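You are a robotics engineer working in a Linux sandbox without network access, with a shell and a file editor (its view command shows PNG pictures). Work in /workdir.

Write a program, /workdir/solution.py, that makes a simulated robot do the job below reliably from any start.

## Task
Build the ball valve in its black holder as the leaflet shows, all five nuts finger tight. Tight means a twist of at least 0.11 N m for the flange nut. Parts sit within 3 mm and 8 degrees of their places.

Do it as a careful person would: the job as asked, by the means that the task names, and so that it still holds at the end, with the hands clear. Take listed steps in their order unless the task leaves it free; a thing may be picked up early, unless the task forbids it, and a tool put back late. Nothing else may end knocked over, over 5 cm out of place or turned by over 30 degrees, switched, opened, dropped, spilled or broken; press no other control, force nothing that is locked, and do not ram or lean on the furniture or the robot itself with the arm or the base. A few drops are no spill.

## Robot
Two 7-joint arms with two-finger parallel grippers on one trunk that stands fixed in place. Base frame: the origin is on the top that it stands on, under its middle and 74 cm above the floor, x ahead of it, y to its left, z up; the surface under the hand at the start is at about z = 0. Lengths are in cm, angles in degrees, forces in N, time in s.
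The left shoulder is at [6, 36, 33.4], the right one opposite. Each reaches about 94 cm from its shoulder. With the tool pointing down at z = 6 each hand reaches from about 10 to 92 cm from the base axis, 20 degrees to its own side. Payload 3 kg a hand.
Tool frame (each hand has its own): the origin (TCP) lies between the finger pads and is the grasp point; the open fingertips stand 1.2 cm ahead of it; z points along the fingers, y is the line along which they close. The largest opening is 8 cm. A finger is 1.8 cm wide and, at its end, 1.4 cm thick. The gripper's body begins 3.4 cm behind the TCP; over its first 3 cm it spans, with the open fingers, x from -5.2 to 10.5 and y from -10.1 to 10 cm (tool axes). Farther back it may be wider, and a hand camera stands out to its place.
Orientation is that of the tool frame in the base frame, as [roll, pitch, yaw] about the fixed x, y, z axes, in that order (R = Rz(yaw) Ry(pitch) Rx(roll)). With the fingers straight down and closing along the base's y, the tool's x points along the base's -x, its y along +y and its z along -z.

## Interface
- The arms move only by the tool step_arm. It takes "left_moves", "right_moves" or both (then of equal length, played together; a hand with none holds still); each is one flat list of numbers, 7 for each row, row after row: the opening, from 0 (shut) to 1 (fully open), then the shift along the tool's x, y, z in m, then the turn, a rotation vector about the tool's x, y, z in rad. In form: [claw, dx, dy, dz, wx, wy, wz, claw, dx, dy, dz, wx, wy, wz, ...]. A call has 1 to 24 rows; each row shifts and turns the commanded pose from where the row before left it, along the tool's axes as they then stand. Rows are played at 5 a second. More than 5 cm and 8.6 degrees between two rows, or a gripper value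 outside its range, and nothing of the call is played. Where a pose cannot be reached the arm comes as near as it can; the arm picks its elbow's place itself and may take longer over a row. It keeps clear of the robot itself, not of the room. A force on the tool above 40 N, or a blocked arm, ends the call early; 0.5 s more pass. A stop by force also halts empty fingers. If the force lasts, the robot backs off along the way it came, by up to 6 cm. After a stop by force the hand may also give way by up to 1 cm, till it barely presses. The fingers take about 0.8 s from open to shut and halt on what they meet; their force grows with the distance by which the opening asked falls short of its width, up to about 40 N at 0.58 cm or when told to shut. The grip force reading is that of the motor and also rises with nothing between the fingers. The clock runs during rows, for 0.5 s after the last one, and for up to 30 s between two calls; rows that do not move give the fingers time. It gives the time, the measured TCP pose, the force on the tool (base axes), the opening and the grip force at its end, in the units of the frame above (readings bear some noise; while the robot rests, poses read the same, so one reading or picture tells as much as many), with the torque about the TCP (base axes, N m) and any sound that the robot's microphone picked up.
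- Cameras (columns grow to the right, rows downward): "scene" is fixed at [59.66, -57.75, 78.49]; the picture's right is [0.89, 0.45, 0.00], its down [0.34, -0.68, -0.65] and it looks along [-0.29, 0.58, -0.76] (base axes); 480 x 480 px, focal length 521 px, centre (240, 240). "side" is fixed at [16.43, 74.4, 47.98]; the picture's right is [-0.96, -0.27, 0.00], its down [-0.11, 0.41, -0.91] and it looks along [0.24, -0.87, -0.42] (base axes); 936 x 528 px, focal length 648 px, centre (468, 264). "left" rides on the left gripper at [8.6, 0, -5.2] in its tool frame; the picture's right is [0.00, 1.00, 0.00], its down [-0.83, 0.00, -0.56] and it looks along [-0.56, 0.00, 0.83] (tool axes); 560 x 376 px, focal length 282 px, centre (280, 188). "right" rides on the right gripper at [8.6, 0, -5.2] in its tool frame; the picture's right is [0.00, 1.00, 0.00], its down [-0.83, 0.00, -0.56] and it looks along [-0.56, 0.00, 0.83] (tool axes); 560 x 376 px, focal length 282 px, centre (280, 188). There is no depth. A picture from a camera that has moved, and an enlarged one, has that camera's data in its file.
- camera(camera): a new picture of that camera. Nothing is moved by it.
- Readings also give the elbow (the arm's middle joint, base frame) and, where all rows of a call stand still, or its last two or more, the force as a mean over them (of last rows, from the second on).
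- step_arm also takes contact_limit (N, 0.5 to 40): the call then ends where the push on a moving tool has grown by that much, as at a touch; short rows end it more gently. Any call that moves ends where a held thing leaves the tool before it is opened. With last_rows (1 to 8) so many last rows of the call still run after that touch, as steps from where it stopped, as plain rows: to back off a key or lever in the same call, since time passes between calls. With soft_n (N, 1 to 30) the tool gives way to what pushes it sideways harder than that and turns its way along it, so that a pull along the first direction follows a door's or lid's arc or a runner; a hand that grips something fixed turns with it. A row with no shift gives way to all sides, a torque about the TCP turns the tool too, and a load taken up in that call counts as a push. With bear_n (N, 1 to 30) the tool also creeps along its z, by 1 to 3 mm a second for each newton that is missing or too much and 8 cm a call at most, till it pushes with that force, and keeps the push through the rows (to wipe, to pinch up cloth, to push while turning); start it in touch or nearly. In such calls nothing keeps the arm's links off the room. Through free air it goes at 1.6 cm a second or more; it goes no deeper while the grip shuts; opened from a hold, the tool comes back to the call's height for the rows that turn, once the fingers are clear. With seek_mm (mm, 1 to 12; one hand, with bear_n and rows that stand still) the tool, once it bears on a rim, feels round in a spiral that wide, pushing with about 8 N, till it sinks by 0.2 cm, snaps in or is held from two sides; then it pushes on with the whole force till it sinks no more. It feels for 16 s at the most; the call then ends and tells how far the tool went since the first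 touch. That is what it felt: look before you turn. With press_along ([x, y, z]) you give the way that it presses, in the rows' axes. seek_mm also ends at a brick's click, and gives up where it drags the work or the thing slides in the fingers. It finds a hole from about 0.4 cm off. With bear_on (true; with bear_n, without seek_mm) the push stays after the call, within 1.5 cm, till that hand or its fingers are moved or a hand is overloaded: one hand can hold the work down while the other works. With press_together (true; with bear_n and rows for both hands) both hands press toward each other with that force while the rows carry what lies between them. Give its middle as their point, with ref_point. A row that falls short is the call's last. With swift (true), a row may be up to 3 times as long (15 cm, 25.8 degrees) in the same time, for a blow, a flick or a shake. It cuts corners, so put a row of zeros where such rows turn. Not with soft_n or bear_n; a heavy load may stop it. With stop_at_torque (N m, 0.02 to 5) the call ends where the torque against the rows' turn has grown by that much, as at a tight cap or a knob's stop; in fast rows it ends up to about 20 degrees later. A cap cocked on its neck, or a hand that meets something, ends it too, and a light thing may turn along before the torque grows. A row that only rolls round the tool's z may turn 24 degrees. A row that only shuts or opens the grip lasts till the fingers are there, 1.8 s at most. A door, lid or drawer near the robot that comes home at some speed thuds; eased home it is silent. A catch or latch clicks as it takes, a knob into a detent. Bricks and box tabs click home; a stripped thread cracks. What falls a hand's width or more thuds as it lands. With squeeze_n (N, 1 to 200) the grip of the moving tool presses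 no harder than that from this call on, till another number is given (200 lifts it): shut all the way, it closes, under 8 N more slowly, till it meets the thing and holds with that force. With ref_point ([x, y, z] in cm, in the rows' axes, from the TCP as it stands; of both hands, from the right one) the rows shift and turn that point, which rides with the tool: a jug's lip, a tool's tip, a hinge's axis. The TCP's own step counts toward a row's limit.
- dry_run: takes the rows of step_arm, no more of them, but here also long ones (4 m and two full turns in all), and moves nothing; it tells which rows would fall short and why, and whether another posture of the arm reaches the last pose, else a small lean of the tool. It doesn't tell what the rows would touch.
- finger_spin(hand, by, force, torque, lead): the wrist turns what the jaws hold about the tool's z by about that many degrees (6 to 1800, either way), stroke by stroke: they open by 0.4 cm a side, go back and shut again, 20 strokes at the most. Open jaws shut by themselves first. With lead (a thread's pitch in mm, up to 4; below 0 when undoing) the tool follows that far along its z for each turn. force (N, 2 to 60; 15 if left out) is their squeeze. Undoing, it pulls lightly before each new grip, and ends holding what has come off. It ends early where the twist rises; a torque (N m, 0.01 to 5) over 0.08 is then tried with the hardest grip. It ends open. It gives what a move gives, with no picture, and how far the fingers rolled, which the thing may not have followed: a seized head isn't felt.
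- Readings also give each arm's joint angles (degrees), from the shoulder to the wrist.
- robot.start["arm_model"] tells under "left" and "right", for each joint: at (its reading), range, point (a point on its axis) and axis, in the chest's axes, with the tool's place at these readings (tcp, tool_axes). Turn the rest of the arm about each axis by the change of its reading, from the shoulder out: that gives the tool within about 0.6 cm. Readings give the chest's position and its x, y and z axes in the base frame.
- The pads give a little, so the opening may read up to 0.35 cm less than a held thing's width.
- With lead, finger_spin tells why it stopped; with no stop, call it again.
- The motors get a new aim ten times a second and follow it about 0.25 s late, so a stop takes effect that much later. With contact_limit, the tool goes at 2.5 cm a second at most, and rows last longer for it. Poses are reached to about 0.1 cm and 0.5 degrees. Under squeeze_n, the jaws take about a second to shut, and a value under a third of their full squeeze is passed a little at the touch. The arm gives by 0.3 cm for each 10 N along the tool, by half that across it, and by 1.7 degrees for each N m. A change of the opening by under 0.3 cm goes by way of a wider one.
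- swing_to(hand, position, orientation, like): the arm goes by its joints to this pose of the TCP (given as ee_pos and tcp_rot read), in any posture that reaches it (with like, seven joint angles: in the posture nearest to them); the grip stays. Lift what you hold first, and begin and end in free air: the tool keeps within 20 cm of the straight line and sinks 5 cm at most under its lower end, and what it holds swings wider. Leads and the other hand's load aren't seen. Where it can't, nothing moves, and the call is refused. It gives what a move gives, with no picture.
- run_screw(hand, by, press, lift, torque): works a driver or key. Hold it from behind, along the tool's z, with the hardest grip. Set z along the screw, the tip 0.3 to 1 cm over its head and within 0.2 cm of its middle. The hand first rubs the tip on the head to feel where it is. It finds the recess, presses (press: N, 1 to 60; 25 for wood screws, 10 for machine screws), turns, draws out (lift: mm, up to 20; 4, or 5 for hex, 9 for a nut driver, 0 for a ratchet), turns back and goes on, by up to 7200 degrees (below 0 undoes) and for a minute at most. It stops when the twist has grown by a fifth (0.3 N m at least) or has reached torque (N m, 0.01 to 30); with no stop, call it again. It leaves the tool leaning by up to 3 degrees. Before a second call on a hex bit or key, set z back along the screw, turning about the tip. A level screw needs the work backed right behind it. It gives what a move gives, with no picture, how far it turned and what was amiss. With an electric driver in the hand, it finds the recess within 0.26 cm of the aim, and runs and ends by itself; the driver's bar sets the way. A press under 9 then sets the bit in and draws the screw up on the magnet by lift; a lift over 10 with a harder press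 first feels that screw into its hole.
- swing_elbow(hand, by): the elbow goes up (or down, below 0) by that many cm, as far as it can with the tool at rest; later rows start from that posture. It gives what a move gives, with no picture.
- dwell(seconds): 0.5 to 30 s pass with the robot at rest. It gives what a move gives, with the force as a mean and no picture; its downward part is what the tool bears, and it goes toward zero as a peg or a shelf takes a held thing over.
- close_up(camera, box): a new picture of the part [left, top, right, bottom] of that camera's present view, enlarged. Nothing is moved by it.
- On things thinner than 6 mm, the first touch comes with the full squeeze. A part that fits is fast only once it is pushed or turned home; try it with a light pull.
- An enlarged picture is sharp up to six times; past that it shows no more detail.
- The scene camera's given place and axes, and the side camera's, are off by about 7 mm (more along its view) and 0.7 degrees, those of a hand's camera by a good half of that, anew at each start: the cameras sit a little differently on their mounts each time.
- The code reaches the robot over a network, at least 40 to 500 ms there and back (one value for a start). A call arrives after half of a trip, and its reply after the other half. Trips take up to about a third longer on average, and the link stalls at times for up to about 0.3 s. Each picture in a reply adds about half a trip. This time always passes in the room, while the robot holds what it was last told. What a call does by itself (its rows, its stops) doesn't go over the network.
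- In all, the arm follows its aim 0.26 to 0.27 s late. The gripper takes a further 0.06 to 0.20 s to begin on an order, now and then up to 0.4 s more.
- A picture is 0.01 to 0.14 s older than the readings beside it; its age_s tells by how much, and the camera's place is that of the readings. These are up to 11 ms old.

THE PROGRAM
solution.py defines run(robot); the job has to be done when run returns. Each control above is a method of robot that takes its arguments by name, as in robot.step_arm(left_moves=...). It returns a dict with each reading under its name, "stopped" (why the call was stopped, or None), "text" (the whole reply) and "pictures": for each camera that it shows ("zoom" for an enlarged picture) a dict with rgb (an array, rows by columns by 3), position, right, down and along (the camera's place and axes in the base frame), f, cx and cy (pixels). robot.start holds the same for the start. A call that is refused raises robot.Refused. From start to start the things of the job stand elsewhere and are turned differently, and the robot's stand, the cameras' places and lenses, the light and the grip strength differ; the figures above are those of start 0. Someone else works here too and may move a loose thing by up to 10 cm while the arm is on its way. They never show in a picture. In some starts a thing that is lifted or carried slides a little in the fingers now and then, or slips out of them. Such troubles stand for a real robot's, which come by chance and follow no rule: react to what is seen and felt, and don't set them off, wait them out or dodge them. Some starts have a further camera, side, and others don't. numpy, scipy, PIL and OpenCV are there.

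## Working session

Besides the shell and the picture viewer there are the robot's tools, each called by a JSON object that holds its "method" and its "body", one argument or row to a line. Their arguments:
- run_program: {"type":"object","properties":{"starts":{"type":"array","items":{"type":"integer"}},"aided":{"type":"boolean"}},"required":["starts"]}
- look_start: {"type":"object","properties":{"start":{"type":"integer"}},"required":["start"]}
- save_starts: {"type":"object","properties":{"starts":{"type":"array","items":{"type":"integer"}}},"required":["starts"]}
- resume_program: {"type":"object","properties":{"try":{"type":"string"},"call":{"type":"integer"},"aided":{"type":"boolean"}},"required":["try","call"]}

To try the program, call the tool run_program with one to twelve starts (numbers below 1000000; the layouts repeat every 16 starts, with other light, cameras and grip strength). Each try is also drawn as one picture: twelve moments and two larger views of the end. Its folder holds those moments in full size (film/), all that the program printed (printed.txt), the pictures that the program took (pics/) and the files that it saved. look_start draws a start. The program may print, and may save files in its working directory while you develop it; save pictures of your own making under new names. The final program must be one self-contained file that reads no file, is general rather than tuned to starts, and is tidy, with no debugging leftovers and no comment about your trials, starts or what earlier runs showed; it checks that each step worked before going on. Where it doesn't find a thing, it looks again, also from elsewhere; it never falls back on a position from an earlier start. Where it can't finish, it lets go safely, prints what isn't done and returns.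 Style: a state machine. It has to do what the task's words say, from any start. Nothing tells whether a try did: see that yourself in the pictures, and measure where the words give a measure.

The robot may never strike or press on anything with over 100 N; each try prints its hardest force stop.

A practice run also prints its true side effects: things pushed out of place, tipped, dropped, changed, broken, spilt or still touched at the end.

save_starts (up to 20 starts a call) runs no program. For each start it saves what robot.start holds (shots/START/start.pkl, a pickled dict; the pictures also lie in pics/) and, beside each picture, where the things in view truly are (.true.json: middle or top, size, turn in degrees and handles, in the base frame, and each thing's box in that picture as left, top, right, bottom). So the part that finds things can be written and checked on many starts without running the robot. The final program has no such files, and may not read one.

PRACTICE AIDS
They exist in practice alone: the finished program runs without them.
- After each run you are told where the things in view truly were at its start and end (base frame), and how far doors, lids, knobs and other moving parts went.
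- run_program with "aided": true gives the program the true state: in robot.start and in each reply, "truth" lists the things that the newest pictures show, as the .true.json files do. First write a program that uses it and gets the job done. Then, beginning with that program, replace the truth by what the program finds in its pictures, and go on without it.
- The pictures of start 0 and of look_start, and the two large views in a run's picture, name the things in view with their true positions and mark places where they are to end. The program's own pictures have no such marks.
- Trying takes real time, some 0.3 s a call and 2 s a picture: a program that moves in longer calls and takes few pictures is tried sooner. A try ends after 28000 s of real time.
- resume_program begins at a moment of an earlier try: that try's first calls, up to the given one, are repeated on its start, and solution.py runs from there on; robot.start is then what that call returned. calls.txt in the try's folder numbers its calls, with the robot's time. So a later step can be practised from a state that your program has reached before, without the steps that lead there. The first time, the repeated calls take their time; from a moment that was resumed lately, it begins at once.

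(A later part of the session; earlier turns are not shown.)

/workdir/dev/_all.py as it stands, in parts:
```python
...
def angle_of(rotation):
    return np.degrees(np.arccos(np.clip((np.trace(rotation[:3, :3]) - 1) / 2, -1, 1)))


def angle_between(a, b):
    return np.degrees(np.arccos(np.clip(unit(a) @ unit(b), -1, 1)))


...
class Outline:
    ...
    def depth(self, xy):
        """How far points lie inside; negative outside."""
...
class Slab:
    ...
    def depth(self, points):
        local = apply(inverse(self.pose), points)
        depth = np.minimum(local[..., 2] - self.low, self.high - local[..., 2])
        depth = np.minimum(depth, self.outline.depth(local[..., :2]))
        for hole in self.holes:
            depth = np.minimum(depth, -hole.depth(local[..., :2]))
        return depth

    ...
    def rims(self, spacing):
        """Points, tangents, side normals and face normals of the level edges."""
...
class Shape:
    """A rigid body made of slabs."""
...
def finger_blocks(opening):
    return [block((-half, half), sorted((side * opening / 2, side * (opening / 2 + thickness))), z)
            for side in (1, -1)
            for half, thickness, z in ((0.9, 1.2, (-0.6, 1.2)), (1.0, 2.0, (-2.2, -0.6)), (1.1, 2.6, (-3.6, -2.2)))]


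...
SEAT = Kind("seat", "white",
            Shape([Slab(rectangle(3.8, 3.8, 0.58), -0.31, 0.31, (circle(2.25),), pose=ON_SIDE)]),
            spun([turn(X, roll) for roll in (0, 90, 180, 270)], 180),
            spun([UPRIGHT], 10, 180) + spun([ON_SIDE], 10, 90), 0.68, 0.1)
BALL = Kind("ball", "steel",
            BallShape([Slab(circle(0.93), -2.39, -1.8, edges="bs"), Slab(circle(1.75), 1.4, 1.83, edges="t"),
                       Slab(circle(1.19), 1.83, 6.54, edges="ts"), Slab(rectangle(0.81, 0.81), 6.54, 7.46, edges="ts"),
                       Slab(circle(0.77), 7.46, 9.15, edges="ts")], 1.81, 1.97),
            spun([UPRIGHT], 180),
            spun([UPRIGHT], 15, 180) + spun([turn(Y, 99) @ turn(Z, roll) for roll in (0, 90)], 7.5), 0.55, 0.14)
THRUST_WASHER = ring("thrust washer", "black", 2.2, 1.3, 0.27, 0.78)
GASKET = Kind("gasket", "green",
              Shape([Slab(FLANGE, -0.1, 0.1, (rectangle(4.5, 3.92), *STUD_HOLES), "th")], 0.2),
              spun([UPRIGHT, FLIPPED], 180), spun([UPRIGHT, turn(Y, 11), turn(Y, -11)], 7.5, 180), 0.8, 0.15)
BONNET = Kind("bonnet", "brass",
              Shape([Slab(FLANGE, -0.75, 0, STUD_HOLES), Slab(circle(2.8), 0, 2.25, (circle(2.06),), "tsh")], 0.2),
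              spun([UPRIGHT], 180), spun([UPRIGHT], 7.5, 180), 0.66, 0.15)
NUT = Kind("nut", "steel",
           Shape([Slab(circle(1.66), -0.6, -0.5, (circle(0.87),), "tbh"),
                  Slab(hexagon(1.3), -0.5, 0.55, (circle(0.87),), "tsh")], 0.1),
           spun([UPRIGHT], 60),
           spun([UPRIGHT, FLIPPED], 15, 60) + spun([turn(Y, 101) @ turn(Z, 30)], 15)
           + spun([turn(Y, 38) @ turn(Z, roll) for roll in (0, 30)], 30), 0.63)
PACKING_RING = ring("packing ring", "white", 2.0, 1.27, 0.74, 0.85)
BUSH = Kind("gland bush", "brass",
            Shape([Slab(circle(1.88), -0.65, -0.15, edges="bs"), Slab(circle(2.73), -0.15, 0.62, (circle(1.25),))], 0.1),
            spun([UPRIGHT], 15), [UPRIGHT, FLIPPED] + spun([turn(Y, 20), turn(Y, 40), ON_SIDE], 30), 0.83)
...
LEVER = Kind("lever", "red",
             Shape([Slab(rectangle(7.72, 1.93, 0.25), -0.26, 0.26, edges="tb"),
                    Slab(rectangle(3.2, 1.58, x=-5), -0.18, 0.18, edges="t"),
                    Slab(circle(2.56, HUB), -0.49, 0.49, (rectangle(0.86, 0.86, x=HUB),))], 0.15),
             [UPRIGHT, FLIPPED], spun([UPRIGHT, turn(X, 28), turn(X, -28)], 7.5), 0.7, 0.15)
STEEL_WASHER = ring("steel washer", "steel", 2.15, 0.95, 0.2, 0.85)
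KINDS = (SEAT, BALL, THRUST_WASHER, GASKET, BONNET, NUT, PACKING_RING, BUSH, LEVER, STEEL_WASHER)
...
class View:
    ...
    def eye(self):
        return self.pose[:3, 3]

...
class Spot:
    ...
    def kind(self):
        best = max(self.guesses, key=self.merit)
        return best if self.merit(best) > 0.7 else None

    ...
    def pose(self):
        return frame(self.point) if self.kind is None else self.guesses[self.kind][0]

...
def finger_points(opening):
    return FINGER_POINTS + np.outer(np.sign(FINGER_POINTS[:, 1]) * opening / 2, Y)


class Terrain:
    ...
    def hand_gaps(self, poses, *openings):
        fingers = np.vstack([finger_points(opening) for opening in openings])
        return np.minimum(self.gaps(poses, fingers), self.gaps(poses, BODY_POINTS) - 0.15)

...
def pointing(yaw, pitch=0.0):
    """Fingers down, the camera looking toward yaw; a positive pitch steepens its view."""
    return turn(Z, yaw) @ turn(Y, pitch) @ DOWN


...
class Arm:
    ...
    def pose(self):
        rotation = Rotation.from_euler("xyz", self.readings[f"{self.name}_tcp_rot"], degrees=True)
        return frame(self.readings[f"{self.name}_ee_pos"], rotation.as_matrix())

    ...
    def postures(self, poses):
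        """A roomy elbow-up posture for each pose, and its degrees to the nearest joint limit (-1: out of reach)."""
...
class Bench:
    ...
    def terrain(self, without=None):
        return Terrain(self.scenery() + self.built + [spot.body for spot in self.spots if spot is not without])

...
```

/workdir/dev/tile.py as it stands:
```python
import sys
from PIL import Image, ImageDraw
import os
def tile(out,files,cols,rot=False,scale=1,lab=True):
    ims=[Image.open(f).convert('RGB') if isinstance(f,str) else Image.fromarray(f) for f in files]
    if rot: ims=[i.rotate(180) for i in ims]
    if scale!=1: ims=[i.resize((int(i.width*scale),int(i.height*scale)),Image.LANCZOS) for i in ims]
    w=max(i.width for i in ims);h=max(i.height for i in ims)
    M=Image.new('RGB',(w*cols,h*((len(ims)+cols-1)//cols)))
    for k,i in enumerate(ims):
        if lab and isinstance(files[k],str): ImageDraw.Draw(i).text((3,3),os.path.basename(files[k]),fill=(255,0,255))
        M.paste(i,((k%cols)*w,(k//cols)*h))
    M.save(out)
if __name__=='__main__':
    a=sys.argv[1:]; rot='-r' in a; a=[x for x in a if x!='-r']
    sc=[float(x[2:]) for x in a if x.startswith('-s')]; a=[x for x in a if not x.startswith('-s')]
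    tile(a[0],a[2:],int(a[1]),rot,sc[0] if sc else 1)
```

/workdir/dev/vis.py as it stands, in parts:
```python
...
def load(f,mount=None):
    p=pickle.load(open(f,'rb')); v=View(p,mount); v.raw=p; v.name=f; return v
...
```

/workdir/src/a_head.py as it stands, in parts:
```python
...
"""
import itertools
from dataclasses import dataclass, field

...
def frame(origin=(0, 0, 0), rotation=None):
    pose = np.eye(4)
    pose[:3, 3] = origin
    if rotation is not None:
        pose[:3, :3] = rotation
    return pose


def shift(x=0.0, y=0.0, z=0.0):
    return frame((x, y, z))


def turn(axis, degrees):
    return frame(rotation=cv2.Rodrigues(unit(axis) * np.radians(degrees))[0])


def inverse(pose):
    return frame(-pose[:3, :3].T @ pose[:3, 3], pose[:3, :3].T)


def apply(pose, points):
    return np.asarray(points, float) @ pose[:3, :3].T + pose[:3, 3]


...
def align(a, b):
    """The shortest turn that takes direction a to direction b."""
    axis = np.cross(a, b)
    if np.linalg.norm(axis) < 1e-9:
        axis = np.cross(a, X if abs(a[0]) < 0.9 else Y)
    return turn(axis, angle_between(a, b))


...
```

```bash
cd /workdir
cat > src/j_grips.py <<'E'
# ---------------------------------------------------------------- grips

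FINGERTIP = 1.2
HOVER = 4.5


@dataclass
class Pinch:
    """Where a part may be taken between the fingers, in the part's own frame."""
    centre: tuple
    width: float
    face: tuple  # half the level length and half the height of the faces that the pads meet
    depth: float  # how far the fingertips should reach past the centre
    slants: tuple  # pitches of the hand about the line along which the fingers close
    yaws: tuple = (0,)
    cost: float = 0.0


def either_way(*angles):
    return tuple(sorted({sign * angle for angle in angles for sign in (1, -1)}))


LEVEL, LEANING, STEEP = either_way(0, 4, 8, 12), either_way(0, 10, 20, 30, 40), either_way(45, 55, 65)
ALL_ROUND = tuple(range(0, 180, 15))
PINCHES = {
    SEAT: [Pinch((0, 0, 1.5), 0.62, (1.2, 0.38), 0.6, LEANING, (90,)),
           Pinch((0, 0, 0.9), 3.8, (0.3, 0.5), 0.5, STEEP, cost=0.5)],
    BALL: [Pinch((0, 0, 7.0), 0.81, (0.4, 0.45), 0.4, LEANING, (0, 90)),
           Pinch((0, 0, 5.3), 1.19, (0, 1.0), 0.7, STEEP + either_way(35), ALL_ROUND, 0.8)],
    THRUST_WASHER: [Pinch((0, 0, 0), 2.2, (0, 0.135), 0.45, LEVEL + either_way(20))],
    GASKET: [Pinch((x, 0, 0), 5.6, (0.6, 0.1), 0.5, LEVEL + either_way(20), cost=cost) for x, cost in ((3.0, 0), (0, 1))],
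    BONNET: [Pinch((0, 0, 1.65), 2.8, (0, 0.6), 0.25, LEANING, ALL_ROUND)],
    NUT: [Pinch((0, 0, 0.05), 1.3, (0.35, 0.5), 0.25, LEANING + STEEP),
          Pinch((0, 0, 0.05), 1.5, (0, 0.5), 0.25, LEANING + STEEP, (30,), 0.5)],
    PACKING_RING: [Pinch((0, 0, 0), 2.0, (0, 0.37), 0.22, LEANING + STEEP)],
    BUSH: [Pinch((0, 0, 0.25), 2.73, (0, 0.37), 0.3, LEANING + STEEP)],
    LEVER: [Pinch((x, 0, 0), 1.93, (0.9, 0.26), 0.6, LEANING, cost=cost) for x, cost in ((-2.8, 0), (-1.6, 0.5), (0, 1))],
    STEEL_WASHER: [Pinch((0, 0, 0), 2.15, (0, 0.1), 0.3, LEVEL)],
}


class Grip:
    """One pinch with one attitude of the hand.  tool is the hand's pose in the part's frame."""

    def __init__(self, kind, pinch, yaw, slant):
        self.width, self.centre = pinch.width, np.array(pinch.centre, float)
        self.cost = pinch.cost + abs(slant) / 90
        self.thin = pinch.face[1] < 0.15
        self.full_bite = min(2 * pinch.face[1], 0.6)
        level = frame(pinch.centre) @ turn(Z, yaw)
        self.face = apply(level, [(a * pinch.face[0], 0, b * pinch.face[1])
                                  for a in (-1, 0, 1) for b in np.linspace(-1, 1, 7)])
        self.tool = level @ pointing(0, slant) @ shift(0.4 * np.clip(slant / 30, -1, 1), 0, pinch.depth - FINGERTIP)
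        fingers = Shape(finger_blocks(pinch.width + 0.1), 5.0)
        for _ in range(30):
            deeper = shift(z=-0.1) @ self.tool
            if max(fingers.depth(apply(inverse(deeper), kind.shape.rims[0])).max(),
                   kind.shape.depth(apply(deeper, finger_points(pinch.width + 0.1))).max()) < 0:
                break
            self.tool = shift(z=0.05) @ self.tool

    def bite(self, held):
        """How deep the faces lie between the pads, as a share of a full bite.  held: the part in the tool's frame."""
        x, _, z = apply(held, self.face).T
        return min(np.minimum(0.9 - np.abs(x), FINGERTIP - z).max() / self.full_bite, 1.0)

    def centred(self, held):
        """The part's pose in the tool's frame once the pads have closed on it."""
        centre = apply(held, self.centre)
        squared = align(held[:3, :3] @ self.tool[:3, 1], Y)
        return frame(centre * [1, 0, 1]) @ squared @ frame(-centre) @ held


@functools.cache
def grips_of(kind):
    grips = [Grip(kind, pinch, yaw, slant) for pinch in PINCHES[kind] for yaw in pinch.yaws for slant in pinch.slants]
    return [grip for grip in grips if grip.bite(inverse(grip.tool)) > 0.35]


@dataclass(eq=False)
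class Reach:
    """A pose of one arm's tool for picking or placing."""
    tool: np.ndarray
    cost: float
    lift: float  # how much higher the hand has to stay so as to touch nothing
    grip: Grip = None
    opening: float = 0.0
    joints: np.ndarray = None


def lean_cost(tools):
    return np.degrees(np.arccos(np.clip(-tools[:, 2, 2], -1, 1))) / 70


def pick_options(kind, pose, terrain):
    """The ways in which a hand can close on the part where it lies."""
    options = []
    for grip in grips_of(kind):
        tools = pose @ np.array(kind.twins) @ grip.tool
        tools = tools[(tools[:, 2, 2] < -0.6) & (np.abs(tools[:, 2, 1]) < 0.6)]
        found = {}
        for spare, extra in ((0.6, 0.4), (1.4, 0.0)) if len(tools) else ():
            gaps = terrain.hand_gaps(tools, grip.width, grip.width + spare)
            lifts = np.maximum(0.08 * (not grip.thin) - gaps[:, 0], 0)
            costs = grip.cost + extra + lean_cost(tools) + (gaps[:, 1:] + lifts[:, None] < -0.02) @ [0.6, 0.2]
            for k, (tool, lift, cost) in enumerate(zip(tools, lifts, costs)):
                bite = grip.bite(inverse(shift(z=lift) @ tool) @ pose @ twin_of(kind, pose, tool, grip))
                cost += 2.5 * (1 - bite)
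                if bite > 0.35 and (k not in found or cost < found[k].cost):
                    found[k] = Reach(shift(z=lift) @ tool, cost, lift, grip, grip.width + spare)
        options += found.values()
    return options


def twin_of(kind, pose, tool, grip):
    """The turn of the part's frame under which the tool pose is this grip."""
    wanted = inverse(pose) @ tool @ inverse(grip.tool)
    return kind.twins[np.argmax((np.array(kind.twins)[:, :3, :3] * wanted[:3, :3]).sum((1, 2)))]


def place_options(targets, held, width, release, terrain):
    """The ways in which a hand can bring the held part to within the release height of a target pose."""
    tools = targets @ inverse(held)
    tools = tools[tools[:, 2, 2] < -0.3]
    if not len(tools):
        return []
    lifts = np.maximum(0.1 - terrain.hand_gaps(tools, width, width + 0.8), 0)
    tight = lifts[:, 1] > release
    chosen = np.where(tight, lifts[:, 0], lifts[:, 1])
    costs = 0.4 * tight + 0.15 * (lifts[:, 2] > release) + 0.6 * chosen / release + 0.5 * lean_cost(tools)
    return [Reach(tool, cost, lift) for tool, cost, lift in zip(tools, costs, chosen) if lift <= release]


def reachable(arm, options, above, near):
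    """Those of the options that the arm reaches, also from so far above, with their postures; the best first."""
    if not options:
        return []
    tools = np.array([option.tool for option in options])
    joints, margins = arm.postures(np.concatenate([tools, shift(z=above) @ tools]))
    margins = margins.reshape(2, -1).min(0)
    costs = 0.06 * np.maximum(18 - margins, 0) + 0.06 * np.abs(joints[:len(tools)] - near).max(1) + 0.3 * arm.crowding(joints[:len(tools)])
    found = [replace(option, cost=option.cost + cost, joints=posture)
             for option, cost, posture, margin in zip(options, costs, joints, margins) if margin > 4]
    return sorted(found, key=lambda option: option.cost)
E
sed -i 's/^import itertools/import functools\nimport itertools/; s/from dataclasses import dataclass, field/from dataclasses import dataclass, field, replace/' src/a_head.py
```

```text
(no output)
```

```bash
cd /workdir; python3 - <<'E'
p='src/j_grips.py'; s=open(p).read()
a=s.index('@dataclass(eq=False)\nclass Reach')
s=s[:a]+'''@dataclass(eq=False)
class Reach:
    """A pose of the tool for picking or placing, and the pose of the part that goes with it."""
    tool: np.ndarray
    part: np.ndarray
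    cost: float
    lift: float  # how much higher the hand has to stay so as to touch nothing
    grip: Grip
    opening: float
    arm: Arm = None
    joints: np.ndarray = None

    def like(self, other):
        return self.arm is other.arm and angle_between(self.tool[:3, 2], other.tool[:3, 2]) < 15 \\
            and angle_of(inverse(self.tool) @ other.tool) < 50


def lean_cost(tools):
    return np.degrees(np.arccos(np.clip(-tools[:, 2, 2], -1, 1))) / 70


def pick_options(grip, poses, terrain):
    """The ways to close this grip on a part; poses are all the same to the eye."""
    tools = poses @ grip.tool
    usable = (tools[:, 2, 2] < -0.6) & (np.abs(tools[:, 2, 1]) < 0.6)
    poses, tools, found = poses[usable], tools[usable], {}
    for spare, extra in ((0.6, 0.4), (1.4, 0.0)) if usable.any() else ():
        gaps = terrain.hand_gaps(tools, grip.width, grip.width + spare)
        lifts = np.maximum(0.08 * (not grip.thin) - gaps[:, 0], 0)
        costs = grip.cost + extra + lean_cost(tools) + (gaps[:, 1:] + lifts[:, None] < -0.02) @ [0.6, 0.2]
        for k, (pose, tool, lift, cost) in enumerate(zip(poses, tools, lifts, costs)):
            bite = grip.bite(inverse(shift(z=lift) @ tool) @ pose)
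            cost += 2.5 * (1 - bite)
            if bite > 0.35 and (k not in found or cost < found[k].cost):
                found[k] = Reach(tool, pose, cost, lift, grip, grip.width + spare)
    return list(found.values())


def place_options(grip, held, poses, release, terrain):
    """The ways to bring the held part to one of the poses, or to no more than release above it."""
    tools = poses @ inverse(held)
    usable = tools[:, 2, 2] < -0.3
    poses, tools = poses[usable], tools[usable]
    if not usable.any():
        return []
    lifts = np.maximum(0.1 - terrain.hand_gaps(tools, grip.width, grip.width + 0.8), 0)
    tight = lifts[:, 1] > release
    chosen = np.where(tight, lifts[:, 0], lifts[:, 1])
    costs = 0.4 * tight + 0.15 * (lifts[:, 2] > release) + 0.6 * chosen / release + 0.5 * lean_cost(tools)
    return [Reach(tool, pose, cost, lift, grip, grip.width + 0.8)
            for tool, pose, cost, lift in zip(tools, poses, costs, chosen) if lift <= release]


def reachable(arm, options, near, above):
    """Those of the options that the arm reaches, also from so far above, with their postures; the best first."""
    if not options:
        return []
    tools = np.array([shift(z=option.lift) @ option.tool for option in options])
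    joints, margins = arm.postures(np.concatenate([tools, shift(z=above) @ tools]))
    joints, margins = joints[:len(tools)], margins.reshape(2, -1).min(0)
    costs = 0.06 * np.maximum(18 - margins, 0) + 0.06 * np.abs(joints - near).max(1)
    found = [replace(option, cost=option.cost + cost, arm=arm, joints=posture)
             for option, cost, posture, margin in zip(options, costs, joints, margins) if margin > 4]
    return sorted(found, key=lambda option: option.cost)


def diverse(options, count):
    """The best options, passing over those that are much like a better one."""
    chosen = []
    for option in sorted(options, key=lambda option: option.cost):
        if len(chosen) < count and not any(option.like(other) for other in chosen):
            chosen.append(option)
    return chosen
'''
open(p,'w').write(s)
E
cat > dev/plan1.py <<'E'
exec(open('/workdir/dev/vis.py').read())
class R0:
    def __init__(s,n): s.start=pickle.load(open(f'/workdir/shots/{n}/start.pkl','rb'))
t0=time.time()
for K in KINDS:
    G=grips_of(K); print(K.name,len(G),[(round(g.bite(inverse(g.tool)),2)) for g in G[:22]],'%.1f'%(time.time()-t0))
E
python3 dev/plan1.py
```

```text
seat 15 [1.0, 1.0, 1.0, 1.0, 1.0, 1.0, 1.0, 1.0, 1.0, 1.0, 1.0, 1.0, 1.0, 1.0, 1.0] 0.0
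ball 114 [np.float64(0.86), np.float64(0.96), 1.0, 1.0, 1.0, 1.0, 1.0, np.float64(0.96), np.float64(0.86), np.float64(0.86), np.float64(0.96), 1.0, 1.0, 1.0, 1.0, 1.0, np.float64(0.96), np.float64(0.86), 1.0, 1.0, 1.0, 1.0] 0.2
thrust washer 9 [1.0, 1.0, 1.0, 1.0, 1.0, 1.0, 1.0, 1.0, 1.0] 0.2
gasket 18 [1.0, 1.0, 1.0, 1.0, 1.0, 1.0, 1.0, 1.0, 1.0, 1.0, 1.0, 1.0, 1.0, 1.0, 1.0, 1.0, 1.0, 1.0] 0.2
bonnet 108 [1.0, 1.0, 1.0, 1.0, 1.0, 1.0, 1.0, 1.0, 1.0, 1.0, 1.0, 1.0, 1.0, 1.0, 1.0, 1.0, 1.0, 1.0, 1.0, 1.0, 1.0, 1.0] 0.3
nut 30 [np.float64(0.93), 1.0, 1.0, 1.0, 1.0, 1.0, 1.0, 1.0, np.float64(0.93), 1.0, np.float64(0.98), np.float64(0.89), np.float64(0.89), np.float64(0.98), 1.0, np.float64(0.99), 1.0, 1.0, 1.0, 1.0, 1.0, 1.0] 0.4
packing ring 15 [np.float64(0.84), np.float64(0.9), np.float64(0.95), np.float64(0.97), np.float64(0.98), np.float64(0.97), np.float64(0.95), np.float64(0.9), np.float64(0.84), np.float64(0.63), np.float64(0.72), np.float64(0.8), np.float64(0.8), np.float64(0.72), np.float64(0.63)] 0.4
gland bush 15 [np.float64(0.97), 1.0, 1.0, 1.0, 1.0, 1.0, 1.0, 1.0, np.float64(0.97), np.float64(0.76), np.float64(0.85), np.float64(0.94), np.float64(0.94), np.float64(0.85), np.float64(0.76)] 0.4
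lever 27 [1.0, 1.0, 1.0, 1.0, 1.0, 1.0, 1.0, 1.0, 1.0, 1.0, 1.0, 1.0, 1.0, 1.0, 1.0, 1.0, 1.0, 1.0, 1.0, 1.0, 1.0, 1.0] 0.4
steel washer 7 [1.0, 1.0, 1.0, 1.0, 1.0, 1.0, 1.0] 0.4
```

```bash
cd /workdir && wc -l src/*.py
```

```text
   92 src/a_head.py
  205 src/b_shapes.py
  144 src/c_parts.py
  221 src/d_vision.py
  223 src/e_finding.py
   64 src/f_kinematics.py
   55 src/g_terrain.py
  166 src/h_arm.py
  152 src/i_bench.py
  152 src/j_grips.py
 1474 total
```

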